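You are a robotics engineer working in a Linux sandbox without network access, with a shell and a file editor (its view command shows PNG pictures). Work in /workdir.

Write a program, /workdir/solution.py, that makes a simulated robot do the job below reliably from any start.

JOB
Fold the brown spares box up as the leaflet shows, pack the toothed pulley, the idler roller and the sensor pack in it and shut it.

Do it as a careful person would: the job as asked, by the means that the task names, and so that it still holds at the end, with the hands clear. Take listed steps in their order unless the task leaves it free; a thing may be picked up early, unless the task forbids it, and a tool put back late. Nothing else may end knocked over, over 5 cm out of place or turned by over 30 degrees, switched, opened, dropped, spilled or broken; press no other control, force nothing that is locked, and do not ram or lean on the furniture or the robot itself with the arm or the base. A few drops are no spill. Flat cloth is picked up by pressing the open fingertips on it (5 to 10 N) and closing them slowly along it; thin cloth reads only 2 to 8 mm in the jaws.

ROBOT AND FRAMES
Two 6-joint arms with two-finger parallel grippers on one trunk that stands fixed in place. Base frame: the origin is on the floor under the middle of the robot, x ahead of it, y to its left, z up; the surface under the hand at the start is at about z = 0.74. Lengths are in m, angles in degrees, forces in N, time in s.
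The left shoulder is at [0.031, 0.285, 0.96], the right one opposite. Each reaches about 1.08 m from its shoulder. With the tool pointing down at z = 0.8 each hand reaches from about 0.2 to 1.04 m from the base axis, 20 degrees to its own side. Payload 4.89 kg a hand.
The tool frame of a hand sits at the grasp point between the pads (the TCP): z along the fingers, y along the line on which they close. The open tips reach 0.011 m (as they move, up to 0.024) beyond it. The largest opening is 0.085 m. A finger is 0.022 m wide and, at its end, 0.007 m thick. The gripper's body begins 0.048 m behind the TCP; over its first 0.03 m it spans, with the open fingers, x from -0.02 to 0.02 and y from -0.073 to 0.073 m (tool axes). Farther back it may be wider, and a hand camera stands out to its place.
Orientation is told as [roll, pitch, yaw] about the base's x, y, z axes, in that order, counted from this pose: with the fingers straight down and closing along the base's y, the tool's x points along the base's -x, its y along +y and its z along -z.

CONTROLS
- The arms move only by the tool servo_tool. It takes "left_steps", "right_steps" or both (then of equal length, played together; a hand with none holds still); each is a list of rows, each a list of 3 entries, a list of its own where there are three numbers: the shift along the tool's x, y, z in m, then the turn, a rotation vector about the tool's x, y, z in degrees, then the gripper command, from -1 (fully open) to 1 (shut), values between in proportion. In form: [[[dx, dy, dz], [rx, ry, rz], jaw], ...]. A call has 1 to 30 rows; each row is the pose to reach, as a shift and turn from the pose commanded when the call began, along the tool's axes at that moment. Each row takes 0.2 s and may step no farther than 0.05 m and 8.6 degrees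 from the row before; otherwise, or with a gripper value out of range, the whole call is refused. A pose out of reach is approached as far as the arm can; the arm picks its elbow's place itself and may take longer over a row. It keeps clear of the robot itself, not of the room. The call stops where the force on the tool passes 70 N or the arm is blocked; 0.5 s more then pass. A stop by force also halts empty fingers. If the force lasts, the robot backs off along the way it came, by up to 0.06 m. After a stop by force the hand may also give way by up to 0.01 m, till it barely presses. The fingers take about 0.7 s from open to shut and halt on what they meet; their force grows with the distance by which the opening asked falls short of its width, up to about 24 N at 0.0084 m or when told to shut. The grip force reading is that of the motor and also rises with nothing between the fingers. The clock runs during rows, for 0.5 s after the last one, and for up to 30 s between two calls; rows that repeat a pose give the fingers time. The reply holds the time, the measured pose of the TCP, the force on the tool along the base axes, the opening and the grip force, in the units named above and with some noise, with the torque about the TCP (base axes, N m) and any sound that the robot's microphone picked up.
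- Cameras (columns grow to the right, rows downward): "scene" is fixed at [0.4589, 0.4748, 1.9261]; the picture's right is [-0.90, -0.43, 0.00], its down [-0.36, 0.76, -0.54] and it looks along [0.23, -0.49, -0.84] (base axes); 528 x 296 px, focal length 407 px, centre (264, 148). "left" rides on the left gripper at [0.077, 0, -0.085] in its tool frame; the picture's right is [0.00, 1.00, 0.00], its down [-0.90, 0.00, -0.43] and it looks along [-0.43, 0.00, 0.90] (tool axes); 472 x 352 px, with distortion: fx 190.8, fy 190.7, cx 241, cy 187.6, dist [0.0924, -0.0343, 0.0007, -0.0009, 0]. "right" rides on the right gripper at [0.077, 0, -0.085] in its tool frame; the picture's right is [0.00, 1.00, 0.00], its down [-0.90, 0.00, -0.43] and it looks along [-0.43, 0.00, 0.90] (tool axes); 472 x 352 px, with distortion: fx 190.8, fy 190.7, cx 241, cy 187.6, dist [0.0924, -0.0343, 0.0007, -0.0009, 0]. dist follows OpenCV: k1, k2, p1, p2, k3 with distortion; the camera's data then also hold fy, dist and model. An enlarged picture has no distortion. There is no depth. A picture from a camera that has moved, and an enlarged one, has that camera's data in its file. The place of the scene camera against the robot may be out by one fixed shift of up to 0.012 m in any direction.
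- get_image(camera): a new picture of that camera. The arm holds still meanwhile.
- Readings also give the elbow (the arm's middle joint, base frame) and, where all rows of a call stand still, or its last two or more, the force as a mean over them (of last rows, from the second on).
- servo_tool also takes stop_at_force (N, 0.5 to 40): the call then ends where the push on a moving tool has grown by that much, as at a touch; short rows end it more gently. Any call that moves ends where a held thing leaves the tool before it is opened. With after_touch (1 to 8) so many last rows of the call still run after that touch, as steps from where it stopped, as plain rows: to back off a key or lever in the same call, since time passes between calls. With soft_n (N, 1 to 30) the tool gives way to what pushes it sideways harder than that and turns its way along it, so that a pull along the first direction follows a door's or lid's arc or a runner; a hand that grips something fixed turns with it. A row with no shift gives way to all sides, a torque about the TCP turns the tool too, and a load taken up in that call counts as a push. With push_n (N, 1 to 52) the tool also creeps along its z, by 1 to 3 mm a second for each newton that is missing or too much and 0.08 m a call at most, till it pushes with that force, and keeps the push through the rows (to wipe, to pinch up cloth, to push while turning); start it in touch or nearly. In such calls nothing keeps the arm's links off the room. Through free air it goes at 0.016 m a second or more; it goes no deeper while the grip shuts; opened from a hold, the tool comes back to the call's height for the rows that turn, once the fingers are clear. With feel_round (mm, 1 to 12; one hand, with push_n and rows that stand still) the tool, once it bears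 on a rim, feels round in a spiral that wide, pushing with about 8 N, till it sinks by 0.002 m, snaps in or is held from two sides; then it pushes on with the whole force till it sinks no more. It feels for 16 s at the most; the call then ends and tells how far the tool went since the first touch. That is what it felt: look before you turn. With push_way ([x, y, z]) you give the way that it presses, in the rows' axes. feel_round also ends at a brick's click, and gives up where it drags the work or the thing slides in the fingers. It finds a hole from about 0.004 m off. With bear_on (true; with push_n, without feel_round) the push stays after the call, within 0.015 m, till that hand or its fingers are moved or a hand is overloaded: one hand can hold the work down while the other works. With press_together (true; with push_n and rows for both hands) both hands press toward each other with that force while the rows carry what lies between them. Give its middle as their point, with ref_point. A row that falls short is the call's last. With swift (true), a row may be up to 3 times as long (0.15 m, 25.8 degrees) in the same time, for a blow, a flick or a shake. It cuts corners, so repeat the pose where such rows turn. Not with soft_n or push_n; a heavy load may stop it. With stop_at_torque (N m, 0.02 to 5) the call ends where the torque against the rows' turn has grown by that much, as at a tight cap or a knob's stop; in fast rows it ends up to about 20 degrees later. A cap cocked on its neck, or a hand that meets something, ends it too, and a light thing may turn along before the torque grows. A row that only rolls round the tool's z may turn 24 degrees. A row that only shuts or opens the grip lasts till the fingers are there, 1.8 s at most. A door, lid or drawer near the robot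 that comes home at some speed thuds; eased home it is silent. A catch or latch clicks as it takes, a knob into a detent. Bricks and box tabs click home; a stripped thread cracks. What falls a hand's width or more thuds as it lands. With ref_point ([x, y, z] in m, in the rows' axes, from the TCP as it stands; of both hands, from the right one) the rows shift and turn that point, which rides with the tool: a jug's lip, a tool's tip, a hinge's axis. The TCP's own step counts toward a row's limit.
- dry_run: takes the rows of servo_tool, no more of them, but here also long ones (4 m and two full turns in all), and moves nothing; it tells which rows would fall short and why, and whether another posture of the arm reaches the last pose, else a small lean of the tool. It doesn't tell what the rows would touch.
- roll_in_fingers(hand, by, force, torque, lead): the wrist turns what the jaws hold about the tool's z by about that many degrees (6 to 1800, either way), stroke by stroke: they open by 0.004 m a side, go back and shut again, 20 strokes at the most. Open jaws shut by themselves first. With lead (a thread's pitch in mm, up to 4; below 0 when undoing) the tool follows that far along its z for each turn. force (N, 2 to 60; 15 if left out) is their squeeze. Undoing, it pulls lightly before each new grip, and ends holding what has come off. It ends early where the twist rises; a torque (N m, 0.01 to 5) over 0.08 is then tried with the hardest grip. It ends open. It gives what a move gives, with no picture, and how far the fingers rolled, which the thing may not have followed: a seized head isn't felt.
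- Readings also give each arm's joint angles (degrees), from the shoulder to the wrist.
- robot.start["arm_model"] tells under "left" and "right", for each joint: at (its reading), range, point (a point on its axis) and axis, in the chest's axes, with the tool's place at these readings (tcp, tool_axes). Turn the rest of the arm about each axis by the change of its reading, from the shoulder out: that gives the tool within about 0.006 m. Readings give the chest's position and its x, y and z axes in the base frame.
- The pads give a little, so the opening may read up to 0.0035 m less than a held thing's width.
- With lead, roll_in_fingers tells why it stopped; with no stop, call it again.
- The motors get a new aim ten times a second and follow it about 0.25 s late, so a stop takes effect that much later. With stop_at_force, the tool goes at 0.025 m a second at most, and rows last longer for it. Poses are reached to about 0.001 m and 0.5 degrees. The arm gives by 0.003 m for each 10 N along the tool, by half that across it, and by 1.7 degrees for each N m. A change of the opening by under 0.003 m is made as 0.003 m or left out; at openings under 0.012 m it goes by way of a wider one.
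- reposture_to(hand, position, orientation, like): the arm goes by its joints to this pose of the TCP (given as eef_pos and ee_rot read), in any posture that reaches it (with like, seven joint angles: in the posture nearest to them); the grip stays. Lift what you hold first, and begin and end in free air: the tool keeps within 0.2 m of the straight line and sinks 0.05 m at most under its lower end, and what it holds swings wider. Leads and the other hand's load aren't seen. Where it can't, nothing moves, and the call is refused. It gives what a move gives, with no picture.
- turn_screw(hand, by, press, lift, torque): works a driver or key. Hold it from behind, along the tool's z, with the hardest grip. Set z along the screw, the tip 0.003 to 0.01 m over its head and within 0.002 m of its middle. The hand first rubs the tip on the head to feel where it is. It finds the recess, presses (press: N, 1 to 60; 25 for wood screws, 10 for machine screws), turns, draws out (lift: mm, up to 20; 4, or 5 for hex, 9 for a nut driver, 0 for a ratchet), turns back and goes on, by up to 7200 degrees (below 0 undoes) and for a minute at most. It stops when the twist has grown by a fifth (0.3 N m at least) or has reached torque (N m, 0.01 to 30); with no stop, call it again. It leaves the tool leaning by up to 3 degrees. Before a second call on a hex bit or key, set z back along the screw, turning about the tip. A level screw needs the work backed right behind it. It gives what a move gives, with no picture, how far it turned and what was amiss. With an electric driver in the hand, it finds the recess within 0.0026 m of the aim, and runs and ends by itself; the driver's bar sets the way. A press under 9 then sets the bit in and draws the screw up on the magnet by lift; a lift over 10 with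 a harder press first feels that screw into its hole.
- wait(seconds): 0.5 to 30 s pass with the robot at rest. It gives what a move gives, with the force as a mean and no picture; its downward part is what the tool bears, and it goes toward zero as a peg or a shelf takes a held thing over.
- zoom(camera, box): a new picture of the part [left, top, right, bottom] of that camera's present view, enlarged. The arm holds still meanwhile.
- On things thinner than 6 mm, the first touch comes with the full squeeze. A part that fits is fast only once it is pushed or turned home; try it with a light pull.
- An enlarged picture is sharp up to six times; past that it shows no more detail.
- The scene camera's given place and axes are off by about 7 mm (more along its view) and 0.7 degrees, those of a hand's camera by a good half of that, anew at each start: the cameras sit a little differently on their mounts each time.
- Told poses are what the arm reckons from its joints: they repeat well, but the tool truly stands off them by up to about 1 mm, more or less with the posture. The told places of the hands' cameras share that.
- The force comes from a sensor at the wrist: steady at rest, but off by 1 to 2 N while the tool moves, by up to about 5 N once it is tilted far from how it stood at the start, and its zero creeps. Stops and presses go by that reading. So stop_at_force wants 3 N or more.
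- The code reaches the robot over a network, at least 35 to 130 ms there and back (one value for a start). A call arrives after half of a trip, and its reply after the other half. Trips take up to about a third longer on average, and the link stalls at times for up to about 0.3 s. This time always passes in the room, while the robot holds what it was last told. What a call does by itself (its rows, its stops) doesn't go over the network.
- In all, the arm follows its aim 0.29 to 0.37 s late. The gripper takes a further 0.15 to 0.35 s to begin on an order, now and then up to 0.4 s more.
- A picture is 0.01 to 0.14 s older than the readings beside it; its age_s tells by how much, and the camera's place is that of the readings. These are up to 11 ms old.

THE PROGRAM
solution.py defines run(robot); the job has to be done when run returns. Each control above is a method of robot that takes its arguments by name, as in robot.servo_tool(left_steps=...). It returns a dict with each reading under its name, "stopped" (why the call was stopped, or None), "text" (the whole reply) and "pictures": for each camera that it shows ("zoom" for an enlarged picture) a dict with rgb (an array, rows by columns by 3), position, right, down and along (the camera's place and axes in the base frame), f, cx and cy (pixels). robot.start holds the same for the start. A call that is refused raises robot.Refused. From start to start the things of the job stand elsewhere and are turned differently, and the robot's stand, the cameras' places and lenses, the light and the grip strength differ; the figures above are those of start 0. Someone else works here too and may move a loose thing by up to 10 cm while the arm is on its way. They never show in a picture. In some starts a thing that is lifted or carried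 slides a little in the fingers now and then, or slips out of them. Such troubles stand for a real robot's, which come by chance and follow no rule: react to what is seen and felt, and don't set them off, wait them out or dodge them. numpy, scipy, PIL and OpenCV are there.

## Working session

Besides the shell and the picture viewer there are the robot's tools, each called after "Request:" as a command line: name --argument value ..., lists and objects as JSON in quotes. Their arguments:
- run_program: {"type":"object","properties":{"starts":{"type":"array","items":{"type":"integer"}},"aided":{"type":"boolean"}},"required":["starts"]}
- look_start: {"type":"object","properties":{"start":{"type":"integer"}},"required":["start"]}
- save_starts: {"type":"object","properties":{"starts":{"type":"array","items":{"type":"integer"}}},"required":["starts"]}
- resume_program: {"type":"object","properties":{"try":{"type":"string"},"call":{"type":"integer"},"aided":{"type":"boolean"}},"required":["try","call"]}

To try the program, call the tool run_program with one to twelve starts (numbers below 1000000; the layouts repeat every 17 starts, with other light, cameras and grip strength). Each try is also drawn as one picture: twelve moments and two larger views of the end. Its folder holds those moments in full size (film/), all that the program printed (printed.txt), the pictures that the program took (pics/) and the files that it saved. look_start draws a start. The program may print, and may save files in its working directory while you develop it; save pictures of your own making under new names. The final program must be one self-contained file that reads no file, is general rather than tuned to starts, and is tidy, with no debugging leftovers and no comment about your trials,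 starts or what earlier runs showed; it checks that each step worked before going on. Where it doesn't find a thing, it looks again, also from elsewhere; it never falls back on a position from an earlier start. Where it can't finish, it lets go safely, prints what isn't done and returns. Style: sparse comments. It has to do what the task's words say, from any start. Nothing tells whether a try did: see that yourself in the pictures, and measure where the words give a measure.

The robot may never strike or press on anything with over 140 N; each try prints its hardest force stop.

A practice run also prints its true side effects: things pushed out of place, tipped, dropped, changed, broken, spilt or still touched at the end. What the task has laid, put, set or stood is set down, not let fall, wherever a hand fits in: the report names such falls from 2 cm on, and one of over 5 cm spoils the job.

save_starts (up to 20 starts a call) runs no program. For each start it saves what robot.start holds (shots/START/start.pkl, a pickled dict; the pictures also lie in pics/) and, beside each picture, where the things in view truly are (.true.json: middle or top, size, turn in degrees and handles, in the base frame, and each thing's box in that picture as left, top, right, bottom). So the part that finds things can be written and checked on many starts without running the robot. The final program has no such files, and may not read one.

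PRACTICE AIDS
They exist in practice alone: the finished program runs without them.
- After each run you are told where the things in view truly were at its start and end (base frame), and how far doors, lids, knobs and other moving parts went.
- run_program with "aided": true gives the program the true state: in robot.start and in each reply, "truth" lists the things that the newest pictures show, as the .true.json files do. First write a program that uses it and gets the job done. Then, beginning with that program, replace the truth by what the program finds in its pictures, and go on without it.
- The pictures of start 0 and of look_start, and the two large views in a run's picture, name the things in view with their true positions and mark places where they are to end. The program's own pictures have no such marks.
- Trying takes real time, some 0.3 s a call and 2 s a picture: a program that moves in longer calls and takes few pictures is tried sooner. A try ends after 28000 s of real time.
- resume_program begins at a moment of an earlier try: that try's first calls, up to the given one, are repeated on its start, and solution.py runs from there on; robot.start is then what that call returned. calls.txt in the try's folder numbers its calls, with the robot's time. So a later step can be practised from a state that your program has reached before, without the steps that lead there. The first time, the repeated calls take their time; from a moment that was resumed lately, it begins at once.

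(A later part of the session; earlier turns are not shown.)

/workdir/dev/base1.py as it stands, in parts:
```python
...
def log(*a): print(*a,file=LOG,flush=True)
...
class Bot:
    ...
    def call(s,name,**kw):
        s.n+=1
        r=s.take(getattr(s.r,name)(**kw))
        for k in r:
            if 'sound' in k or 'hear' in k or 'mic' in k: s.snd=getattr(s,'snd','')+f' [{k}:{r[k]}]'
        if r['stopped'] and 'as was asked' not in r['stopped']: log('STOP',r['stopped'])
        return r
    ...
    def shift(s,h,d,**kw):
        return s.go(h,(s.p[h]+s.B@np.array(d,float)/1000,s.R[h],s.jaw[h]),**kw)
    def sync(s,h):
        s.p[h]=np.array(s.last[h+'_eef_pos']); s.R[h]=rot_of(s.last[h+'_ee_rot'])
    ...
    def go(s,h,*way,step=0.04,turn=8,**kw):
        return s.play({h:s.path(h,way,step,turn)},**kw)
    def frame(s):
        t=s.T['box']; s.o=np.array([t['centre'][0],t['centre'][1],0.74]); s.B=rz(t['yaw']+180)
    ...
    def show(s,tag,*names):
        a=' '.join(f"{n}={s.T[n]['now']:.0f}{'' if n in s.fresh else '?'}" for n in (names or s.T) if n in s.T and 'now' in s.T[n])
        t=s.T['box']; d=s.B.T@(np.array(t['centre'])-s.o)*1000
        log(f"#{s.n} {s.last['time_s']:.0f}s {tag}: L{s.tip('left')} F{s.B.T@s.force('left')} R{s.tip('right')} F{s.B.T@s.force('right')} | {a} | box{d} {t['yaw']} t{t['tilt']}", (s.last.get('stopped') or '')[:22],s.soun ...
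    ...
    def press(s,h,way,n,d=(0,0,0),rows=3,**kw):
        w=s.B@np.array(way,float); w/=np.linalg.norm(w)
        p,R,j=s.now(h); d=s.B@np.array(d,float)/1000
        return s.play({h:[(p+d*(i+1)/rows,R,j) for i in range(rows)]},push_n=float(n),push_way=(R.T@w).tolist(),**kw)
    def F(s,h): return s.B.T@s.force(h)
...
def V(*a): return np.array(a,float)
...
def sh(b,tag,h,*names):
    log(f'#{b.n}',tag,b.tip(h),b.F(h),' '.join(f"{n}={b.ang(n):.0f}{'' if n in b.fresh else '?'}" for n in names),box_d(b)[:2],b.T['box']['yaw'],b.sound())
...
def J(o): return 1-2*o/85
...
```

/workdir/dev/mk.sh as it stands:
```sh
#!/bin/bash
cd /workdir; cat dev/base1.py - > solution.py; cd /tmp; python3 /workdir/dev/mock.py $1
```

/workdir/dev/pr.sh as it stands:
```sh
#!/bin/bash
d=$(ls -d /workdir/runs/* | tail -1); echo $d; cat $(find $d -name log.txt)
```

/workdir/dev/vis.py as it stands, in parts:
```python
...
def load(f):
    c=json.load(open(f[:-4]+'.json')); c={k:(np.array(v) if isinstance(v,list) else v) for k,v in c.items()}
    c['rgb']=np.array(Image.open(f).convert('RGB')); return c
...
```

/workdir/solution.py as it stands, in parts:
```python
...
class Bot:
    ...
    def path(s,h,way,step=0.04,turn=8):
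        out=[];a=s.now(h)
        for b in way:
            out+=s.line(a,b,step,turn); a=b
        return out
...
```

```bash
cd /workdir; sed -n '/^def run/,$p' runs/027_start3/solution.py; cat runs/027_start3/log.txt; echo ------; sed -n '/^def run/,$p' runs/026_start3/solution.py; cat runs/026_start3/log.txt; echo -----; cat runs/023_start3/log.txt | tail -32; ls start0 start0/pics; python3 -c "
import json;print(json.dumps(json.load(open('start0/pics/000_scene.true.json')) if __import__('os').path.exists('start0/pics/000_scene.true.json') else 0)[:200])"; cat shots/3/pics/*scene.true.json | head -c 6000
```

```text
def run(robot):
    b=Bot(robot); b.call('get_image',camera='left'); b.frame(); P=b.pose; h='left'; g='right'
    N=('FW','WT','IW','LS','RS','RF')
    b.jaw[h]=1
    b.go(h,P((0,83,32),0,(-10,0),J(14))); sh(b,f"loose {b.last['left_opening']}",h,*N)
    unhold(b,g,100); sh(b,'unheld',h,*N)
    T=lambda y,z:P((68,y,z),90,(5,-28))
    b.go(g,T(-30,120),T(50,90),T(81,70)); b.call('get_image',camera='right'); b.call('get_image',camera='scene')
    b.go(g,T(81,62),step=0.002); sh(b,'over',g,*N)
    for n in (15,25,35):
        r=b.press(g,(0,0,-1),n,(0,-0.5,0),rows=12,bear_on=True); sh(b,f'press{n}',g,*N); log(r['text'].split('time_s')[0],[k for k in r if 'left' not in k and 'right' not in k])
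    r=b.call('wait',seconds=3); sh(b,'dwell',g,*N)
    r=b.go(h,(b.p[h],b.R[h],1)); sh(b,f"shut {b.last['left_opening']}",h,*N)
    b.shift(g,(0,0,20),step=0.005); b.sync(g); b.go(g,T(-30,130))
    b.go(h,(b.p[h],b.R[h],J(30))); b.shift(h,(0,0,80)); b.call('get_image',camera='left'); b.call('get_image',camera='right'); b.call('wait',seconds=0.5); b.show('end')
#2 loose 0.0147 [ 0.4 84.8 30.1] [-0.1 -4.8  2.1] FW=90 WT=54 IW=122 LS=89 RS=90 RF=90 [0. 0.] -169.0 
SHORT right [ 2.9  0.2 12.8] 
#4 unheld [ 1.1 87.  29.1] [ 0.2  0.1 -0.5] FW=90 WT=48 IW=120 LS=89 RS=90 RF=90 [-0.8  6.3] -169.0 
#8 over [68.5 81.2 62.5] [ 0.4 -0.2  0.2] FW=90 WT=48 IW=120 LS=89 RS=90 RF=90 [-0.8  6.3] -169.0 
#9 press15 [69.3 80.5 54.8] [-3.8 -0.9 14.5] FW=90 WT=54 IW=115 LS=89 RS=90 RF=90 [-0.8  6.3] -169.0 
 ['stopped', 'text', 'time_s', 'chest position', 'chest axes', 'truth', 'pictures']
#10 press25 [70.  79.3 51.9] [-6.1 -3.3 25.9] FW=89 WT=75 IW=96 LS=88 RS=89 RF=90 [0.2 6.1] -169.0 
 ['stopped', 'text', 'time_s', 'chest position', 'chest axes', 'truth', 'pictures']
#11 press35 [71.  77.5 50.1] [-4.4 -3.5 35.3] FW=89 WT=75 IW=95 LS=88 RS=89 RF=90 [1.1 5.9] -169.0 
 ['stopped', 'text', 'time_s', 'chest position', 'chest axes', 'truth', 'pictures']
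#12 dwell [71.1 77.6 50. ] [-4.1 -3.1 35.1] FW=89 WT=76 IW=95 LS=88 RS=89 RF=90 [1.1 5.9] -169.0 
#13 shut 0.0136 [ 1.2 87.5 29.2] [ 2.3  2.4 -0.2] FW=89 WT=74 IW=98 LS=88 RS=89 RF=90 [1.1 5.9] -169.0 
SHORT right [ 2.5 -1.6 15.8] 
#20 311s end: L[  1.2  86.5 109.7] F[-0.   0.5 -1.2] R[ 68.  -28.4 129.3] F[-0.5  0.2 -0.2] | WT=41 IW=75 FW=52 RF=88 BW=0 RB=84 LB=86 RS=89 LS=88 LID=0? RW=0? LW=0 LF=88 | box[-0.2 -1.   1. ] -170.0 t0  
------
def run(robot):
    b=Bot(robot); b.call('get_image',camera='left'); b.frame(); P=b.pose; h='left'
    N=('FW','WT','IW','LS','RS','RF')
    b.jaw[h]=1; b.call('wait',seconds=3)
    iron(b,h,N); seat(b,h,N); b.show('end')
#6 free [  1.1 138.4  87.6] [-0.9  0.5 -1.1] FW=52 WT=32 IW=76 LS=88 RS=89 RF=88 [0. 0.] -169.0 
#8 arc [ 1.6 84.9 61.3] [0.7 1.4 3.8] FW=89 WT=35 IW=76 LS=88 RS=89 RF=90 [0. 0.] -169.0 
#9 iron [ 1.8 80.6 57.8] [-2.9  2.  26.6] FW=90 WT=68 IW=75 LS=88 RS=89 RF=90 [0. 0.] -169.0 
#10 dwell [ 1.9 80.1 56.2] [-1.5 -0.6 23.4] FW=90 WT=87 IW=75 LS=89 RS=89 RF=90 [0. 0.] -169.0 
SHORT left [ 1.2 -1.7 14. ] 
#13 up [ 0.1 60.4 55.2] [ 0.4  2.8 -0.8] FW=88 WT=45 IW=71 LS=88 RS=89 RF=89 [0. 0.] -169.0 
#15 narrow [ 0.3 70.7 52.5] [-0.8  1.5 -0.1] FW=88 WT=45 IW=71 LS=88 RS=89 RF=90 [0. 0.] -169.0 
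#16 pinch 0.0339 [ 0.2 71.6 43.6] [-0.5  2.2  0. ] FW=89 WT=48 IW=75 LS=87 RS=89 RF=90 [0. 0.] -169.0 
#17 pinch 0.0276 [ 0.2 74.9 36.7] [-0.5  0.7  1.5] FW=89 WT=54 IW=86 LS=88 RS=89 RF=90 [0. 0.] -169.0 
#18 pinch 0.0199 [ 0.6 78.2 32.2] [-0.7  0.9  2.2] FW=89 WT=61 IW=96 LS=88 RS=89 RF=90 [0. 0.] -169.0 
#19 pinch 0.014 [ 0.4 81.3 30.4] [ 0.3 -0.4  2.8] FW=89 WT=64 IW=106 LS=88 RS=89 RF=90 [0. 0.] -169.0 
 ['stopped', 'text', 'time_s', 'chest position', 'chest axes', 'truth', 'pictures']
#21 shut 0.0091 [ 0.5 83.  29.8] [0.1 2.  3.1] FW=90 WT=65 IW=115 LS=88 RS=89 RF=90 [0. 0.] -169.0 
#26 free [ -0.3  82.4 120. ] [ 0.3 -0.3 -0.8] FW=52 WT=44 IW=72 LS=88 RS=89 RF=88 [0. 0.] -169.0 
#26 329s end: L[ -0.3  82.4 120. ] F[ 0.3 -0.3 -0.8] R[ -0.5 -40.1   2.8] F[ 0.3  1.  30. ] | WT=44 IW=72 FW=52 RF=88 BW=0 RB=84 LB=87 RS=89 LS=88 LID=-0 RW=0? LF=87 | box[0. 0. 1.] -169.0 t0  
-----
#68 earrel [ -74.2 -108.5  103.1] [ 0.1 -0.  -0.3] RB=84 RS=81 [-1.4  3.3] -169.0 
SHORT left [ 1.8 -0.6 11. ] 
#81 eartop [68.3 60.6 32. ] [-0.6 -0.2  0.2] LF=149 LS=79 [ 1.  -0.2] -169.0 
#82 earrel [ 83.  108.5 104.1] [-0.1 -1.  -0.4] LF=87 LS=77 [ 1.  -0.2] -169.0 
#85 eartop [-68.3  61.1  32.2] [ 0.9  1.  -0.1] RF=151 RS=79 [ 1.  -0.2] -169.0 
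#86 earrel [-83.3 108.4 104.5] [-0.1  0.4 -0.6] RF=88 RS=78 [ 1.  -0.2] -169.0 
#93 214s ears done: L[-130.   60.  110.] F[-0.6  0.2 -1. ] R[ -0.  -40.1   2.8] F[ 0.7 -0.2 29.9] | BW=0 RB=84 LB=87 RS=89 LS=88 LID=-0 RW=0 FW=0 LW=0? WT=-0 FL=0? LF=87 IW=-0? RF=88 | box[ 1.  -0.2  1. ] -169.0 t0  
#97 table [ -0.1 161.2   2.4] [-0.7  0.1  2.2] FW=0 WT=-0 IW=-0 LS=88 RS=89 LF=87 RF=88 [0. 0.] -169.0 
#98 edge [  0.8 154.9   2.2] [-0.   2.5  4.1] FW=0 WT=-0 IW=-0 LS=88 RS=89 LF=87 RF=88 [0. 0.] -169.0 
#99 push [  1.2 153.9   1.7] [-0.9  8.7  4.1] FW=0 WT=-0 IW=-0 LS=88 RS=89 LF=87 RF=88 [0. 0.] -169.0 
#100 a3 [  0.8 153.6   6.3] [ 2.6  6.7 -0.5] FW=2 WT=1 IW=1 LS=88 RS=89 LF=87 RF=88 [0. 0.] -169.0 
#101 a15 [  0.6 148.8  29.2] [1.9 7.1 0.6] FW=7 WT=8 IW=8 LS=88 RS=89 LF=87 RF=88 [-0.2 -1. ] -169.0 
#102 curl [  0.2 115.7  52.9] [3.2 4.5 4.1] FW=-0 WT=20 IW=56 LS=88 RS=89 LF=87 RF=88 [-0.2 -1. ] -169.0 
#103 rel [ -0.9 149.1  51.1] [-0.5 -0.5  0.2] FW=-0 WT=7 IW=25 LS=88 RS=89 LF=87 RF=88 [-0.2 -1. ] -169.0 
#107 under [  0.6 158.2   7.4] [-1.5  9.4  3.5] FW=-0 WT=18 IW=60 LS=88 RS=89 LF=87 RF=88 [0. 0.] -169.0 
#108 up20 [  0.5 151.8  20.9] [ 1.4  8.3 -0.1] FW=13 WT=20 IW=60 LS=88 RS=89 LF=87 RF=88 [0. 0.] -169.0 
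#109 up45 [  0.4 136.8  44.9] [2.  5.2 0.4] FW=39 WT=17 IW=51 LS=88 RS=89 LF=87 RF=88 [0. 0.] -169.0 
#110 up70 [  0.1 113.   60.6] [1.6 3.7 1.4] FW=65 WT=14 IW=42 LS=88 RS=89 LF=87 RF=88 [0. 0.] -169.0 
#111 up92 [-0.8 89.5 65.3] [0.9 2.3 1. ] FW=88 WT=11 IW=35 LS=87 RS=89 LF=89 RF=89 [0. 0.] -169.0 
#113 rel [ -0.9 184.7  80.7] [ 0.  -0.4 -0.6] FW=47 WT=8 IW=31 LS=87 RS=89 LF=87 RF=88 [0. 0.] -169.0 
#115 255s lifted: L[ -0.6 185.1  80.3] F[ 0.2 -0.5 -0.6] R[ -0.6 -39.8   2.7] F[-1.8 -1.3 30.5] | BW=0 RB=84 LB=87 RS=89 LS=87 LID=-0 RW=0? FW=47 LW=0? WT=8 FL=0? LF=87 IW=31 RF=88 | box[0. 0. 1.] -169.0 t0  
#116 roll(86, 56) [-0.4 84.8 86.3] [1.1 0.9 1. ] FW=90 WT=11 IW=39 LS=87 RS=89 LF=90 RF=90 [0. 0.] -169.0 
#117 roll(87, 90) [-1.1 74.5 67.6] [ 0.3 -0.5  3.6] FW=90 WT=19 IW=63 LS=87 RS=89 LF=90 RF=90 [0. 0.] -169.0 
#119 pinch110 0.0347 [-1.  71.5 57.4] [-0.3 -0.7  3.8] FW=90 WT=20 IW=80 LS=87 RS=89 LF=90 RF=90 [0. 0.] -169.0 
#120 pinch130 0.0318 [-1.  73.5 47.7] [-0.  -0.2  3.6] FW=90 WT=20 IW=99 LS=87 RS=89 LF=90 RF=90 [0. 0.] -169.0 
#121 pinch145 0.0255 [-1.  75.9 42.7] [ 0.1 -0.8  4.3] FW=89 WT=18 IW=115 LS=87 RS=89 LF=90 RF=90 [0. 0.] -169.0 
#122 pinch160 0.0189 [-0.8 78.5 38.2] [ 0.9 -3.4  4.1] FW=90 WT=17 IW=131 LS=88 RS=89 LF=90 RF=90 [0. 0.] -169.0 
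#123 pinch170 0.0168 [-0.8 79.6 37. ] [ 1.2 -8.6  4.2] FW=90 WT=22 IW=132 LS=88 RS=89 LF=90 RF=90 [0. 0.] -169.0 
SHORT left [-0.3  7.7 -4. ] 
#124 pinch180 0.015 [-1.1 80.9 36. ] [  0.1 -14.8   2.5] FW=90 WT=29 IW=131 LS=88 RS=89 LF=90 RF=90 [0.2 1. ] -169.0 
#126 shut 0.0091 [-0.7 84.5 31.7] [ -0.9 -10.8   4.3] FW=90 WT=58 IW=122 LS=89 RS=90 LF=90 RF=90 [0.2 1. ] -169.0 
#129 278s end: L[-0.7 84.6 31.7] F[ -1.2 -11.1   3.5] R[ -0.3 -38.4   2.7] F[ 0.3  3.  30. ] | BW=0 RB=84 LB=87 RS=90 LS=89 LID=-0 RW=0? FW=90 LW=0? WT=58 FL=0? LF=90 IW=121 RF=90 | box[0.2 1.  1. ] -169.0 t0  
start0:
pics

start0/pics:
000_left.json
000_left.png
000_right.json
000_right.png
000_scene.json
000_scene.png
0
{"time_s": 0.0, "things": [{"name": "brown spares box", "centre": [0.65, -0.151, 0.741], "size": [0.183, 0.173, 0.003], "yaw": -169.0, "tilt": 0, "foot_top_z": [0.74, 0.743], "box": [232, 121, 312, 186]}, {"name": "toothed pulley", "centre": [0.625, 0.118, 0.75], "size": [0.042, 0.042, 0.021], "yaw": -167.0, "tilt": 0, "foot_top_z": [0.74, 0.761], "box": [207, 208, 223, 225]}, {"name": "brown spares box inside", "top": [0.65, -0.153, 0.743], "size": [0.156, 0.136], "yaw": -169.0}, {"name": "idler roller", "centre": [0.855, 0.053, 0.75], "size": [0.038, 0.038, 0.02], "yaw": 4.0, "tilt": 0, "foot_top_z": [0.74, 0.76], "box": [169, 148, 183, 162]}, {"name": "sensor pack", "centre": [0.659, 0.209, 0.75], "size": [0.066, 0.04, 0.02], "yaw": -80.0, "tilt": 0, "foot_top_z": [0.74, 0.76], "box": [166, 218, 195, 248]}, {"name": "brown spares box back wall", "centre": [0.671, -0.262, 0.741], "moves": "turns", "axis": [-0.98, -0.19, 0.0], "pivot": [0.666, -0.236, 0.741], "now": -0.0, "shut_open": [90.0, 0.0], "box": [261, 110, 319, 144]}, {"name": "brown spares box right back ear", "centre": [0.555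, -0.284, 0.741], "handles": [[0.563, -0.305, 0.741]], "moves": "turns", "axis": [-0.98, -0.19, 0.0], "pivot": [0.549, -0.255, 0.741], "now": 0.0, "shut_open": [90.0, 0.0], "box": [313, 132, 332, 152]}, {"name": "brown spares box left back ear", "centre": [0.787, -0.24, 0.741], "handles": [[0.78, -0.264, 0.741]], "moves": "turns", "axis": [-0.98, -0.19, 0.0], "pivot": [0.782, -0.211, 0.741], "now": 0.0, "shut_open": [90.0, 0.0], "box": [247, 105, 269, 121]}, {"name": "brown spares box right side", "centre": [0.534, -0.173, 0.741], "moves": "turns", "axis": [-0.19, 0.98, 0.0], "pivot": [0.56, -0.168, 0.741], "now": 0.0, "shut_open": [90.0, 0.0], "box": [286, 145, 327, 194]}, {"name": "brown spares box left side", "centre": [0.766, -0.129, 0.741], "moves": "turns", "axis": [0.19, -0.98, 0.0], "pivot": [0.74, -0.134, 0.741], "now": 0.0, "shut_open": [90.0, 0.0], "box": [218, 115, 260, 158]}, {"name": "brown spares box lid", "centre": [0.691, -0.368, 0.741], "moves": "turns", "axis": [-0.98, -0.19, 0.0], "pivot": [0.676, -0.288, 0.741], "now": 0.0, "shut_open": [90.0, 0.0], "box": [270, 81, 338, 132]}, {"name": "brown spares box right lid wing", "centre": [0.586, -0.392, 0.741], "handles": [[0.572, -0.407, 0.741]], "moves": "turns", "axis": [-0.19, 0.98, 0.0], "pivot": [0.605, -0.385, 0.741], "now": 0.0, "shut_open": [90.0, 0.0], "box": [319, 101, 348, 132]}, {"name": "brown spares box front wall", "centre": [0.629, -0.04, 0.741], "moves": "turns", "axis": [0.98, 0.19, 0.0], "pivot": [0.634, -0.066, 0.741], "now": -0.0, "shut_open": [90.0, 0.0], "box": [221, 159, 286, 201]}, {"name": "brown spares box left lid wing", "centre": [0.797, -0.352, 0.741], "handles": [[0.816, -0.361, 0.741]], "moves": "turns", "axis": [0.19, -0.98, 0.0], "pivot": [0.776, -0.352, 0.741], "now": 0.0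, "shut_open": [90.0, 0.0], "box": [266, 81, 292, 110]}, {"name": "leaflet", "centre": [0.955, -0.231, 0.873], "size": [0.42, 0.193, 0.265], "yaw": -95.0, "tilt": 0, "foot_top_z": [0.74, 1.005], "box": [139, 0, 282, 139]}, {"name": "brown spares box wall top", "centre": [0.623, -0.01, 0.741], "moves": "turns", "axis": [0.98, 0.19, 0.0], "pivot": [0.624, -0.014, 0.741], "now": -0.0, "shut_open": [90.0, 0.0], "box": [222, 172, 276, 202]}]}
```

```bash
cd /workdir
dev/mk.sh <<'E'
def run(robot):
    b=Bot(robot); b.call('get_image',camera='left'); b.frame(); P=b.pose; h='left'
    N=('FW','WT','IW','LS','RS','RF')
    o=14
    K=lambda y,z:P((0,y,z),0,(0,0),J(o),(0,-o/2))
    def pt(fw,d=12):
        a,c,e=np.radians([fw,fw+10,fw+45]); return V(86.5,1.4)+53*V(np.cos(a),np.sin(a))+6.8*V(np.cos(c),np.sin(c))+d*V(np.cos(e),np.sin(e))+1.4*V(np.sin(e),-np.cos(e))+V(7,0)
    b.go(h,K(150,80),K(*(pt(47)+(8,0))),step=0.02)
    b.go(h,*[K(*pt(f)) for f in np.linspace(47,88,6)],step=0.005); sh(b,'up',h,*N)
    for y,z in ((81,67),(77,62),(75.5,57),(75,52),(75,47),(75,42),(75,36),(75,30)):
        r=b.go(h,K(y,z),step=0.002); sh(b,f"p{y},{z} {b.last['left_opening']}",h,*N)
        if r['stopped'] or b.F(h)[2]>50: break
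    b.call('get_image',camera='left')
    r=b.go(h,P((0,83,28),0,(0,0),1)); log(r['text'].split('time_s')[0],[k for k in r if 'left' not in k and 'right' not in k]); sh(b,f"shut {b.last['left_opening']}",h,*N)
    r=b.go(h,P((0,83,20),0,(0,0),1),step=0.002); log(r['text'].split('time_s')[0]); sh(b,f"down {b.last['left_opening']}",h,*N)
    b.go(h,P((0,83,22),0,(0,0),J(30))); b.call('wait',seconds=1); sh(b,'open',h,*N)
    b.call('get_image',camera='left');b.call('wait',seconds=0.5); b.show('end')
E
```

```text
mock ok 13 calls 20 s
```

Request:
resume_program --try "023_start3" --call 115 --aided true

```text
start 3: the program ran to its end; ended at 283 s after 18 calls; force stops 0; side effects: spares box is still touched; spares box inner is still touched; picture: runs/029_start3/film.png
truly, at the start (base frame, m): brown spares box middle [0.65, -0.151, 0.741], turned -169.0 degrees; toothed pulley middle [0.625, 0.118, 0.75], turned -167.0 degrees; brown spares box inside top [0.65, -0.153, 0.743], turned -169.0 degrees; idler roller middle [0.855, 0.053, 0.75], turned 4.0 degrees; sensor pack middle [0.659, 0.209, 0.75], turned -80.0 degrees; brown spares box back wall middle [0.671, -0.262, 0.741], turned to -0.0 degrees (shut 90.0, open 0.0); brown spares box right back ear middle [0.555, -0.284, 0.741], turned to 0.0 degrees (shut 90.0, open 0.0); brown spares box left back ear middle [0.787, -0.24, 0.741], turned to 0.0 degrees (shut 90.0, open 0.0); brown spares box right side middle [0.534, -0.173, 0.741], turned to 0.0 degrees (shut 90.0, open 0.0); brown spares box left side middle [0.766, -0.129, 0.741], turned to 0.0 degrees (shut 90.0, open 0.0); brown spares box lid middle [0.691, -0.368, 0.741], turned to 0.0 degrees (shut 90.0, open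 0.0); brown spares box right lid wing middle [0.586, -0.392, 0.741], turned to 0.0 degrees (shut 90.0, open 0.0); brown spares box front wall middle [0.629, -0.04, 0.741], turned to -0.0 degrees (shut 90.0, open 0.0); brown spares box left lid wing middle [0.797, -0.352, 0.741], turned to 0.0 degrees (shut 90.0, open 0.0); leaflet middle [0.955, -0.231, 0.873], turned -95.0 degrees; brown spares box wall top middle [0.623, -0.01, 0.741], turned to -0.0 degrees (shut 90.0, open 0.0)
truly, at the end (base frame, m): brown spares box middle [0.644, -0.148, 0.741], turned -169.0 degrees; toothed pulley middle [0.625, 0.118, 0.75], turned -167.0 degrees; brown spares box inside top [0.644, -0.149, 0.743], turned -169.0 degrees; idler roller middle [0.855, 0.053, 0.75], turned 4.0 degrees; sensor pack middle [0.659, 0.209, 0.75], turned -80.0 degrees; brown spares box wall top middle [0.627, -0.063, 0.798], turned to 17.1 degrees (shut 90.0, open 0.0); brown spares box front wall middle [0.627, -0.063, 0.768], turned to 89.3 degrees (shut 90.0, open 0.0); brown spares box inner wall middle [0.632, -0.089, 0.794], turned to 90.2 degrees (shut 90.0, open 0.0); brown spares box right front ear middle [0.566, -0.078, 0.768], turned to 89.6 degrees (shut 90.0, open 0.0); brown spares box back wall middle [0.666, -0.259, 0.741], turned to 0.2 degrees (shut 90.0, open 0.0); brown spares box left front ear middle [0.69, -0.053, 0.769], turned to 89.5 degrees (shut 90.0, open 0.0); brown spares box right back ear middle [0.6, -0.245, 0.768], turned to 84.2 degrees (shut 90.0, open 0.0); brown spares box left back ear middle [0.723, -0.219, 0.769], turned to 86.6 degrees (shut 90.0, open 0.0); brown spares box right side middle [0.554, -0.166, 0.768], turned to 89.0 degrees (shut 90.0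, open 0.0); brown spares box left side middle [0.735, -0.129, 0.768], turned to 87.3 degrees (shut 90.0, open 0.0); brown spares box lid middle [0.688, -0.365, 0.742], turned to -0.2 degrees (shut 90.0, open 0.0)
truly, parts that move: brown spares box back wall turns from 90 (shut) to 0 (open) degrees: -0 at the start, -0 to 0.2 on the way, 0.2 at the end; brown spares box right back ear turns from 90 (shut) to 0 (open) degrees: 0 at the start, -45.6 to 144.6 on the way, 84.2 at the end; brown spares box left back ear turns from 90 (shut) to 0 (open) degrees: 0 at the start, -28.1 to 148.9 on the way, 86.6 at the end; brown spares box right side turns from 90 (shut) to 0 (open) degrees: 0 at the start, 0 to 151.1 on the way, 89 at the end; brown spares box left side turns from 90 (shut) to 0 (open) degrees: 0 at the start, 0 to 147 on the way, 87.3 at the end; brown spares box lid turns from 90 (shut) to 0 (open) degrees: 0 at the start, -0.2 to 0 on the way, -0.2 at the end; brown spares box right lid wing turns from 90 (shut) to 0 (open) degrees: 0 at the start, 0 to 0 on the way, 0 at the end; brown spares box front wall turns from 90 (shut) to 0 (open) degrees: -0 at the start, -0.1 to 90.5 on the way, 89.3 at the end
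```

```bash
cd /workdir; dev/pr.sh
```

```text
/workdir/runs/029_start3
#3 up [-0.5 94.2 71.6] [-0.3  1.3  0.6] FW=88 WT=10 IW=35 LS=87 RS=89 RF=90 [0. 0.] -169.0 
#4 p81,67 0.0143 [-0.2 87.4 69.5] [-1.4  1.1  4.8] FW=90 WT=12 IW=39 LS=87 RS=89 RF=90 [0. 0.] -169.0 
#5 p77,62 0.015 [ 0.1 82.7 66.7] [-1.  -0.2  8. ] FW=90 WT=15 IW=47 LS=87 RS=89 RF=90 [0. 0.] -169.0 
#6 p75.5,57 0.0164 [ 0.3 80.8 63.1] [-1.6  0.4 11.2] FW=86 WT=18 IW=55 LS=87 RS=89 RF=89 [0. 0.] -169.0 
#7 p75,52 0.0164 [ 1.1 80.7 58.5] [-0.7  0.7 11.6] FW=90 WT=17 IW=52 LS=87 RS=89 RF=90 [0. 0.] -169.0 
SHORT left [ -1.6   0.8 -10.1] 
#8 p75,47 0.0175 [ 1.7 80.7 57.1] [-1.6  0.7 18.8] FW=90 WT=18 IW=54 LS=87 RS=89 RF=90 [0. 0.] -169.0 
SHORT left [ -1.6   1.3 -10.8] 
#9 p75,42 0.0206 [ 1.6 80.5 52.8] [-0.7  1.1 39.5] FW=90 WT=21 IW=64 LS=87 RS=89 RF=90 [0. 0.] -169.0 
SHORT left [ 0.6 -2.5 13.9] 
#10 p75,36 0.0353 [-0.2 84.6 22.1] [ 6.1  1.9 11.1] FW=85 WT=16 IW=99 LS=87 RS=89 RF=89 [0. 0.] -169.0 
#11 p75,30 0.0353 [-2.4 82.3 22.9] [ 2.4  1.7 -0.8] FW=87 WT=16 IW=96 LS=87 RS=89 RF=89 [0. 0.] -169.0 
 ['stopped', 'text', 'time_s', 'chest position', 'chest axes', 'truth', 'pictures']
#13 shut 0.0353 [-2.5 82.8 23. ] [1.  1.5 2.2] FW=86 WT=16 IW=96 LS=87 RS=89 RF=89 [0. 0.] -169.0 

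#14 down 0.0353 [-2.3 82.1 21.7] [-1.6  2.3 16.6] FW=88 WT=17 IW=96 LS=87 RS=89 RF=89 [0. 0.] -169.0 
STOP stopped in row 1 (left hand): the held thing left the tool; the commanded pose is now the measured one
#16 open [-2.3 80.5 25.5] [-1.2  0.2  5.5] FW=89 WT=17 IW=90 LS=87 RS=89 RF=90 [0. 0.] -169.0 
#18 283s end: L[-2.3 80.5 25.5] F[-0.9  0.3  5.3] R[ -0.3 -39.7   2.8] F[-1.  -0.9 30. ] | IW=90 BW=0 RB=84 LB=87 WT=17 RS=89 LS=87 FW=89 LF=90 RF=90 LID=-0 | box[0. 0. 1.] -169.0 t0  
```

```bash
cd /workdir; dev/mk.sh <<'E'
def run(robot):
    b=Bot(robot); b.call('get_image',camera='left'); b.frame(); P=b.pose; h='left'
    N=('FW','WT','IW','LS','RS','RF')
    K=lambda y,z,ln=0:P((0,y,z),0,(0,ln),1,(0,-7))
    def pt(fw,d=12):
        a,c,e=np.radians([fw,fw+10,fw+45]); return V(86.5,1.4)+53*V(np.cos(a),np.sin(a))+6.8*V(np.cos(c),np.sin(c))+d*V(np.cos(e),np.sin(e))+1.4*V(np.sin(e),-np.cos(e))
    b.go(h,K(150,80),K(*(pt(47)+(8,0))),step=0.02)
    b.go(h,*[K(*pt(f)) for f in np.linspace(47,88,6)],step=0.005); sh(b,'up',h,*N)
    for y,z,ln in ((75,66,-5),(72,60,-10),(71,55,-15),(71,50,-15),(71,46,-15)):
        r=b.go(h,K(y,z,ln),step=0.002); sh(b,f"p{y},{z}",h,*N)
        if r['stopped'] or b.F(h)[2]>30: break
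    b.press(h,(0,0,-1),32,rows=10); sh(b,'iron',h,*N)
    b.call('get_image',camera='left')
    r=b.call('wait',seconds=4); sh(b,'dwell',h,*N)
    b.shift(h,(0,0,20),step=0.005); b.sync(h); sh(b,'off',h,*N)
    b.go(h,K(110,85),P((0,150,80),0,(0,0),J(40)),step=0.02); b.call('get_image',camera='left');b.call('wait',seconds=0.5); sh(b,'free',h,*N)
E
```

```text
mock ok 10 calls 20 s
```

Request:
resume_program --try "023_start3" --call 115 --aided true

```text
start 3: the program ran to its end; ended at 281 s after 15 calls; force stops 0; side effects: spares box is still touched; picture: runs/030_start3/film.png
truly, at the start (base frame, m): brown spares box middle [0.65, -0.151, 0.741], turned -169.0 degrees; toothed pulley middle [0.625, 0.118, 0.75], turned -167.0 degrees; brown spares box inside top [0.65, -0.153, 0.743], turned -169.0 degrees; idler roller middle [0.855, 0.053, 0.75], turned 4.0 degrees; sensor pack middle [0.659, 0.209, 0.75], turned -80.0 degrees; brown spares box back wall middle [0.671, -0.262, 0.741], turned to -0.0 degrees (shut 90.0, open 0.0); brown spares box right back ear middle [0.555, -0.284, 0.741], turned to 0.0 degrees (shut 90.0, open 0.0); brown spares box left back ear middle [0.787, -0.24, 0.741], turned to 0.0 degrees (shut 90.0, open 0.0); brown spares box right side middle [0.534, -0.173, 0.741], turned to 0.0 degrees (shut 90.0, open 0.0); brown spares box left side middle [0.766, -0.129, 0.741], turned to 0.0 degrees (shut 90.0, open 0.0); brown spares box lid middle [0.691, -0.368, 0.741], turned to 0.0 degrees (shut 90.0, open 0.0); brown spares box right lid wing middle [0.586, -0.392, 0.741], turned to 0.0 degrees (shut 90.0, open 0.0); brown spares box front wall middle [0.629, -0.04, 0.741], turned to -0.0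 degrees (shut 90.0, open 0.0); brown spares box left lid wing middle [0.797, -0.352, 0.741], turned to 0.0 degrees (shut 90.0, open 0.0); leaflet middle [0.955, -0.231, 0.873], turned -95.0 degrees; brown spares box wall top middle [0.623, -0.01, 0.741], turned to -0.0 degrees (shut 90.0, open 0.0)
truly, at the end (base frame, m): brown spares box middle [0.644, -0.147, 0.741], turned -169.0 degrees; toothed pulley middle [0.625, 0.118, 0.75], turned -167.0 degrees; brown spares box inside top [0.644, -0.148, 0.743], turned -169.0 degrees; idler roller middle [0.855, 0.053, 0.75], turned 4.0 degrees; sensor pack middle [0.659, 0.209, 0.75], turned -80.0 degrees; brown spares box wall top middle [0.62, -0.031, 0.786], turned to 56.4 degrees (shut 90.0, open 0.0); brown spares box inner wall middle [0.624, -0.051, 0.806], turned to 31.8 degrees (shut 90.0, open 0.0); brown spares box back wall middle [0.666, -0.258, 0.742], turned to 0.2 degrees (shut 90.0, open 0.0); brown spares box right back ear middle [0.599, -0.244, 0.768], turned to 84.2 degrees (shut 90.0, open 0.0); brown spares box left back ear middle [0.723, -0.217, 0.769], turned to 86.6 degrees (shut 90.0, open 0.0); brown spares box front wall middle [0.623, -0.046, 0.762], turned to 51.6 degrees (shut 90.0, open 0.0); brown spares box right side middle [0.554, -0.165, 0.768], turned to 89.2 degrees (shut 90.0, open 0.0); brown spares box left side middle [0.735, -0.128, 0.768], turned to 87.6 degrees (shut 90.0, open 0.0); brown spares box left front ear middle [0.689, -0.051, 0.769], turned to 87.4 degrees (shut 90.0, open 0.0); brown spares box right front ear middle [0.566, -0.077, 0.768], turned to 88.3 degrees (shut 90.0, open 0.0); brown spares box lid middle [0.688, -0.364, 0.742], turned to -0.2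 degrees (shut 90.0, open 0.0)
truly, parts that move: brown spares box back wall turns from 90 (shut) to 0 (open) degrees: -0 at the start, -0 to 0.2 on the way, 0.2 at the end; brown spares box right back ear turns from 90 (shut) to 0 (open) degrees: 0 at the start, 0 to 84.3 on the way, 84.2 at the end; brown spares box left back ear turns from 90 (shut) to 0 (open) degrees: 0 at the start, 0 to 86.7 on the way, 86.6 at the end; brown spares box right side turns from 90 (shut) to 0 (open) degrees: 0 at the start, 0 to 90 on the way, 89.2 at the end; brown spares box left side turns from 90 (shut) to 0 (open) degrees: 0 at the start, 0 to 90 on the way, 87.6 at the end; brown spares box lid turns from 90 (shut) to 0 (open) degrees: 0 at the start, -0.2 to 0 on the way, -0.2 at the end; brown spares box right lid wing turns from 90 (shut) to 0 (open) degrees: 0 at the start, 0 to 0 on the way, 0 at the end; brown spares box front wall turns from 90 (shut) to 0 (open) degrees: -0 at the start, -0 to 90.5 on the way, 51.6 at the end
```

```bash
cd /workdir; dev/pr.sh
```

```text
/workdir/runs/030_start3
#3 up [ 0.  86.8 70.8] [-0.3  1.3  0.2] FW=88 WT=10 IW=34 LS=87 RS=89 RF=89 [0. 0.] -169.0 
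#4 p75,66 [-0.  81.5 68.7] [0.9 2.4 3.4] FW=90 WT=13 IW=40 LS=87 RS=89 RF=90 [0. 0.] -169.0 
#5 p72,60 [ 0.1 78.  65. ] [-0.1  3.8  8.8] FW=90 WT=20 IW=54 LS=87 RS=89 RF=90 [0. 0.] -169.0 
#6 p71,55 [ 0.2 76.9 62.8] [ 0.3  2.2 12.4] FW=90 WT=28 IW=60 LS=87 RS=89 RF=90 [0. 0.] -169.0 
SHORT left [-0.5  2.3 -7.7] 
#7 p71,50 [ 0.1 75.3 59.5] [ 0.6 -2.1 15.2] FW=90 WT=44 IW=60 LS=87 RS=89 RF=90 [0. 0.] -169.0 
#8 p71,46 [ 0.5 75.4 52.3] [-0.2 -6.3 23.6] FW=88 WT=88 IW=46 LS=89 RS=89 RF=89 [0. 0.] -169.0 
#9 iron [ 0.5 73.1 47.1] [-0.5 -9.4 31.3] FW=89 WT=97 IW=54 LS=90 RS=90 RF=90 [0. 0.] -169.0 
#11 dwell [ 0.5 73.2 47. ] [-0.3 -9.2 31.3] FW=89 WT=97 IW=53 LS=90 RS=90 RF=90 [0.2 1. ] -169.0 
SHORT left [ 1.2 -3.7 13.2] 
#12 off [-0.1 76.9 53.9] [ 0.5 -5.4  6.7] FW=83 WT=81 IW=39 LS=90 RS=90 RF=89 [0.2 1. ] -169.0 
#15 free [  0.2 152.5  77.5] [ 0.4 -0.8 -0.5] FW=52 WT=56 IW=32 LS=88 RS=89 RF=88 [0.2 1. ] -169.0 
```

```bash
cd /workdir; tail -4 runs/030_start3/calls.txt | cut -c1-200; dev/mk.sh <<'E'
def run(robot):
    b=Bot(robot); b.call('get_image',camera='left'); b.frame(); P=b.pose; h='left'
    N=('FW','WT','IW','LS','RS','RF')
    K=lambda y,z,o,ln=0:P((0,y,z),0,(0,ln),J(o),(0,-o/2))
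    def pt(fw,wt,iw,d):
        a,c,e=np.radians([fw,fw+wt,fw+wt+iw]); return V(86.5,1.4)+53*V(np.cos(a),np.sin(a))+6.8*V(np.cos(c),np.sin(c))+d*V(np.cos(e),np.sin(e))+1.4*V(np.sin(e),-np.cos(e))
    # outer finger raises the front wall, inner finger comes down on the inner wall
    O=lambda y,z,o,ln=0:P((0,y,z),0,(0,ln),J(o),(0,o/2))
    b.go(h,K(*(pt(52,56,32,28)+(9,12)),40),step=0.02)
    b.go(h,*[K(*(pt(f,56,32,28)+(np.interp(f,[52,88],[7,3]),0)),40) for f in np.linspace(52,88,6)],step=0.005); sh(b,'up',h,*N)
    for tot in (105,120,135,150,160,170):
        wt=np.interp(tot,[88,140],[56,85]); y,z=pt(89,wt,tot-wt,26); o=max(90-y,11)
        r=b.go(h,K(y,z,o),step=0.003); sh(b,f"p{tot} {y:.0f},{z:.0f} {b.last['left_opening']}",h,*N)
        if r['stopped'] or b.F(h)[2]>25: break
    b.call('get_image',camera='left')
    r=b.go(h,P((0,83,24),0,(0,0),1)); log(r['text'].split('time_s')[0],[k for k in r if 'left' not in k and 'right' not in k]); sh(b,f"shut {b.last['left_opening']}",h,*N)
    r=b.go(h,P((0,83,20),0,(0,0),1),step=0.002); log(r['text'].split('time_s')[0]); sh(b,f"down {b.last['left_opening']}",h,*N)
    b.go(h,P((0,83,22),0,(0,0),J(30))); b.call('wait',seconds=1); sh(b,'open',h,*N)
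    b.call('get_image',camera='left');b.call('wait',seconds=0.5); b.show('end')
E
```

```text
127 277.5 s servo_tool
128 279.9 s servo_tool
129 280.1 s get_image
130 281.3 s wait
mock ok 11 calls 16 s
```

Request:
resume_program --try "030_start3" --call 130 --aided true

```text
start 3: the program ran to its end; ended at 301 s after 13 calls; force stops 2, the hardest at 102 N; side effects: spares box is still touched; spares box inner is still touched; picture: runs/031_start3/film.png
truly, at the start (base frame, m): brown spares box middle [0.65, -0.151, 0.741], turned -169.0 degrees; toothed pulley middle [0.625, 0.118, 0.75], turned -167.0 degrees; brown spares box inside top [0.65, -0.153, 0.743], turned -169.0 degrees; idler roller middle [0.855, 0.053, 0.75], turned 4.0 degrees; sensor pack middle [0.659, 0.209, 0.75], turned -80.0 degrees; brown spares box back wall middle [0.671, -0.262, 0.741], turned to -0.0 degrees (shut 90.0, open 0.0); brown spares box right back ear middle [0.555, -0.284, 0.741], turned to 0.0 degrees (shut 90.0, open 0.0); brown spares box left back ear middle [0.787, -0.24, 0.741], turned to 0.0 degrees (shut 90.0, open 0.0); brown spares box right side middle [0.534, -0.173, 0.741], turned to 0.0 degrees (shut 90.0, open 0.0); brown spares box left side middle [0.766, -0.129, 0.741], turned to 0.0 degrees (shut 90.0, open 0.0); brown spares box lid middle [0.691, -0.368, 0.741], turned to 0.0 degrees (shut 90.0, open 0.0); brown spares box right lid wing middle [0.586, -0.392, 0.741], turned to 0.0 degrees (shut 90.0, open 0.0); brown spares box front wall middle [0.629, -0.04, 0.741], turned to -0.0 degrees (shut 90.0, open 0.0); brown spares box left lid wing middle [0.797, -0.352, 0.741], turned to 0.0 degrees (shut 90.0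, open 0.0); leaflet middle [0.955, -0.231, 0.873], turned -95.0 degrees; brown spares box wall top middle [0.623, -0.01, 0.741], turned to -0.0 degrees (shut 90.0, open 0.0)
truly, at the end (base frame, m): brown spares box middle [0.646, -0.142, 0.741], turned -169.0 degrees; toothed pulley middle [0.625, 0.118, 0.75], turned -167.0 degrees; brown spares box inside top [0.646, -0.144, 0.743], turned -169.0 degrees; idler roller middle [0.855, 0.053, 0.75], turned 4.0 degrees; sensor pack middle [0.659, 0.209, 0.75], turned -80.0 degrees; brown spares box inner wall middle [0.633, -0.078, 0.79], turned to 42.1 degrees (shut 90.0, open 0.0); brown spares box wall top middle [0.627, -0.05, 0.795], turned to 74.2 degrees (shut 90.0, open 0.0); brown spares box front wall middle [0.628, -0.052, 0.768], turned to 78.8 degrees (shut 90.0, open 0.0); brown spares box back wall middle [0.668, -0.253, 0.741], turned to 0.0 degrees (shut 90.0, open 0.0); brown spares box right back ear middle [0.602, -0.239, 0.768], turned to 84.1 degrees (shut 90.0, open 0.0); brown spares box left back ear middle [0.724, -0.213, 0.768], turned to 86.5 degrees (shut 90.0, open 0.0); brown spares box left front ear middle [0.69, -0.047, 0.768], turned to 88.9 degrees (shut 90.0, open 0.0); brown spares box right front ear middle [0.568, -0.072, 0.768], turned to 88.9 degrees (shut 90.0, open 0.0); brown spares box right side middle [0.556, -0.16, 0.768], turned to 89.6 degrees (shut 90.0, open 0.0); brown spares box left side middle [0.736, -0.124, 0.768], turned to 89.6 degrees (shut 90.0, open 0.0); brown spares box lid middle [0.69, -0.359, 0.741], turned to -0.0 degrees (shut 90.0, open 0.0)
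truly, parts that move: brown spares box back wall turns from 90 (shut) to 0 (open) degrees: -0 at the start, -0.1 to 0.2 on the way, 0 at the end; brown spares box right back ear turns from 90 (shut) to 0 (open) degrees: 0 at the start, 0 to 84.3 on the way, 84.1 at the end; brown spares box left back ear turns from 90 (shut) to 0 (open) degrees: 0 at the start, 0 to 86.7 on the way, 86.5 at the end; brown spares box right side turns from 90 (shut) to 0 (open) degrees: 0 at the start, 0 to 90.1 on the way, 89.6 at the end; brown spares box left side turns from 90 (shut) to 0 (open) degrees: 0 at the start, 0 to 90.1 on the way, 89.6 at the end; brown spares box lid turns from 90 (shut) to 0 (open) degrees: 0 at the start, -0.2 to 0 on the way, -0 at the end; brown spares box right lid wing turns from 90 (shut) to 0 (open) degrees: 0 at the start, 0 to 0 on the way, 0 at the end; brown spares box front wall turns from 90 (shut) to 0 (open) degrees: -0 at the start, -0 to 90.5 on the way, 78.8 at the end
```

```bash
cd /workdir; dev/pr.sh
```

```text
/workdir/runs/031_start3
#3 up [ 0.2 77.5 61.9] [0.3 0.4 0.9] FW=70 WT=70 IW=36 LS=88 RS=89 RF=88 [0. 0.] -169.0 
#4 p105 56,52 0.0336 [ 0.6 72.4 57.2] [-1.9  2.8 10.7] FW=72 WT=78 IW=33 LS=89 RS=89 RF=89 [0. 0.] -169.0 
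SHORT left [ -0.5   1.3 -11.2] 
#5 p120 58,45 0.0339 [ 0.3 72.6 56.3] [-2.7  3.1 21.2] FW=72 WT=85 IW=25 LS=90 RS=90 RF=89 [0. 0.] -169.0 
SHORT left [ -0.7   1.  -17.3] 
#6 p135 61,38 0.0329 [ 0.6 74.3 55.7] [-9.5  5.3 55.3] FW=71 WT=88 IW=22 LS=90 RS=90 RF=89 [0. 0.] -169.0 
STOP stopped in row 1 (left hand): the force on the tool passed its limit at 81 N (the readings are from after the stop); the commanded pose is now the measured one
 ['stopped', 'text', 'time_s', 'chest position', 'chest axes', 'stops so far', 'truth', 'pictures']
#8 shut 0.0252 [ 1.8 75.6 55.9] [-2.6  4.7 11.8] FW=71 WT=84 IW=26 LS=90 RS=90 RF=89 [0. 0.] -169.0 
SHORT left [ -3.8   9.6 -29.9] 

#9 down 0.0 [ 2.4 72.1 49.9] [ -5.3 -14.1  62.5] FW=88 WT=97 IW=45 LS=90 RS=90 RF=90 [ 1.  -0.2] -169.0 
STOP stopped in row 1 (left hand): the force on the tool passed its limit at 102 N (the readings are from after the stop); the commanded pose is now the measured one
#11 open [ 4.3 72.7 50.8] [-0.1 -0.3  0.5] FW=79 WT=74 IW=42 LS=90 RS=90 RF=89 [2.9 4.5] -169.0 
#13 301s end: L[ 4.3 72.7 50.8] F[ 0.4 -0.4  0.6] R[  1.8 -40.4   4.2] F[-0.6  0.2  3.1] | WT=74 IW=42 BW=0 RB=84 LB=86 FW=79 RS=90 LS=90 LF=89 RF=89 LID=-0 | box[2.9 4.5 1. ] -169.0 t0  
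```

```bash
cd /workdir; dev/mk.sh <<'E'
def run(robot):
    b=Bot(robot); b.call('get_image',camera='left'); b.frame(); P=b.pose; h='left'
    N=('FW','WT','IW','LS','RS','RF')
    O=lambda y,z,o,ln=0:P((0,y,z),0,(0,ln),J(o),(0,o/2))
    b.go(h,O(150,90,75,25),O(135,34,75,25),step=0.02)
    b.go(h,*[O(88.5+45*np.cos(t),1.4+45*np.sin(t),75,25) for t in np.radians(np.linspace(52,89,5))],step=0.006); sh(b,'up',h,*N)
    b.go(h,O(89,46,36,25),step=0.002);b.go(h,O(89,46,36,25)); sh(b,'narrow',h,*N)
    for z,ln,o in ((44,12,35),(41,3,32),(37,0,28),(33,0,23),(29,0,18),(25,0,14),(22,0,11)):
        r=b.go(h,O(89,z,o,ln),step=0.002); sh(b,f"p{z} {b.last['left_opening']}",h,*N)
        if r['stopped'] or b.F(h)[2]>25: return
    b.call('get_image',camera='left')
    r=b.go(h,P((0,83,20),0,(0,0),1)); log(r['text'].split('time_s')[0],[k for k in r if 'left' not in k and 'right' not in k]); sh(b,f"shut {b.last['left_opening']}",h,*N)
    r=b.go(h,P((0,83,16),0,(0,0),1),step=0.002); log(r['text'].split('time_s')[0]); sh(b,f"down {b.last['left_opening']}",h,*N)
    b.go(h,P((0,83,18),0,(0,0),J(30))); b.call('wait',seconds=1); sh(b,'open',h,*N)
    b.call('get_image',camera='left');b.call('wait',seconds=0.5); b.show('end')
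E
```

```text
mock ok 14 calls 22 s
```

Request:
resume_program --try "030_start3" --call 130 --aided true

```text
start 3: the program ran to its end; ended at 295 s after 7 calls; force stops 0; side effects: spares box is still touched; spares box front is still touched; spares box inner is still touched; picture: runs/032_start3/film.png
truly, at the start (base frame, m): brown spares box middle [0.65, -0.151, 0.741], turned -169.0 degrees; toothed pulley middle [0.625, 0.118, 0.75], turned -167.0 degrees; brown spares box inside top [0.65, -0.153, 0.743], turned -169.0 degrees; idler roller middle [0.855, 0.053, 0.75], turned 4.0 degrees; sensor pack middle [0.659, 0.209, 0.75], turned -80.0 degrees; brown spares box back wall middle [0.671, -0.262, 0.741], turned to -0.0 degrees (shut 90.0, open 0.0); brown spares box right back ear middle [0.555, -0.284, 0.741], turned to 0.0 degrees (shut 90.0, open 0.0); brown spares box left back ear middle [0.787, -0.24, 0.741], turned to 0.0 degrees (shut 90.0, open 0.0); brown spares box right side middle [0.534, -0.173, 0.741], turned to 0.0 degrees (shut 90.0, open 0.0); brown spares box left side middle [0.766, -0.129, 0.741], turned to 0.0 degrees (shut 90.0, open 0.0); brown spares box lid middle [0.691, -0.368, 0.741], turned to 0.0 degrees (shut 90.0, open 0.0); brown spares box right lid wing middle [0.586, -0.392, 0.741], turned to 0.0 degrees (shut 90.0, open 0.0); brown spares box front wall middle [0.629, -0.04, 0.741], turned to -0.0 degrees (shut 90.0, open 0.0); brown spares box left lid wing middle [0.797, -0.352, 0.741], turned to 0.0 degrees (shut 90.0, open 0.0); leaflet middle [0.955, -0.231, 0.873], turned -95.0 degrees; brown spares box wall top middle [0.623, -0.01, 0.741], turned to -0.0 degrees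 (shut 90.0, open 0.0)
truly, at the end (base frame, m): brown spares box middle [0.644, -0.147, 0.741], turned -169.0 degrees; toothed pulley middle [0.625, 0.118, 0.75], turned -167.0 degrees; brown spares box inside top [0.644, -0.149, 0.743], turned -169.0 degrees; idler roller middle [0.855, 0.053, 0.75], turned 4.0 degrees; sensor pack middle [0.659, 0.209, 0.75], turned -80.0 degrees; brown spares box wall top middle [0.627, -0.064, 0.795], turned to 79.5 degrees (shut 90.0, open 0.0); brown spares box inner wall middle [0.632, -0.089, 0.783], turned to 42.0 degrees (shut 90.0, open 0.0); brown spares box front wall middle [0.626, -0.061, 0.768], turned to 88.2 degrees (shut 90.0, open 0.0); brown spares box back wall middle [0.666, -0.258, 0.741], turned to 0.2 degrees (shut 90.0, open 0.0); brown spares box right back ear middle [0.599, -0.244, 0.768], turned to 84.2 degrees (shut 90.0, open 0.0); brown spares box right front ear middle [0.566, -0.078, 0.769], turned to 89.5 degrees (shut 90.0, open 0.0); brown spares box left back ear middle [0.723, -0.218, 0.769], turned to 86.6 degrees (shut 90.0, open 0.0); brown spares box right side middle [0.554, -0.165, 0.768], turned to 89.0 degrees (shut 90.0, open 0.0); brown spares box left side middle [0.734, -0.129, 0.768], turned to 88.1 degrees (shut 90.0, open 0.0); brown spares box lid middle [0.688, -0.364, 0.742], turned to -0.2 degrees (shut 90.0, open 0.0); brown spares box right lid wing middle [0.583, -0.389, 0.742], turned to 0.0 degrees (shut 90.0, open 0.0)
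truly, parts that move: brown spares box back wall turns from 90 (shut) to 0 (open) degrees: -0 at the start, -0 to 0.2 on the way, 0.2 at the end; brown spares box right back ear turns from 90 (shut) to 0 (open) degrees: 0 at the start, 0 to 84.2 on the way, 84.2 at the end; brown spares box left back ear turns from 90 (shut) to 0 (open) degrees: 0 at the start, 0 to 86.6 on the way, 86.6 at the end; brown spares box right side turns from 90 (shut) to 0 (open) degrees: 0 at the start, 0 to 89.2 on the way, 89 at the end; brown spares box left side turns from 90 (shut) to 0 (open) degrees: 0 at the start, 0 to 88.1 on the way, 88.1 at the end; brown spares box lid turns from 90 (shut) to 0 (open) degrees: 0 at the start, -0.2 to 0 on the way, -0.2 at the end; brown spares box right lid wing turns from 90 (shut) to 0 (open) degrees: 0 at the start, 0 to 0 on the way, 0 at the end; brown spares box front wall turns from 90 (shut) to 0 (open) degrees: -0 at the start, -0 to 88.8 on the way, 88.2 at the end
```

```bash
cd /workdir; dev/pr.sh
```

```text
/workdir/runs/032_start3
#3 up [ 0.2 55.2 62.2] [-2.5  3.1 -0.6] FW=87 WT=56 IW=32 LS=88 RS=89 RF=89 [0. 0.] -169.0 
#5 narrow [ 0.4 72.1 53.4] [-1.4  1.3  0. ] FW=89 WT=58 IW=32 LS=88 RS=89 RF=90 [0. 0.] -169.0 
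#6 p44 0.0347 [ 0.3 71.6 47.5] [-0.8  2.1 -0.2] FW=89 WT=70 IW=38 LS=88 RS=89 RF=90 [0. 0.] -169.0 
STOP stopped in row 3 (left hand): the held thing left the tool; the commanded pose is now the measured one
#7 p41 0.0329 [-0.4 72.9 42.8] [-1.2  1.   2.2] FW=88 WT=80 IW=42 LS=88 RS=89 RF=90 [0. 0.] -169.0 
```

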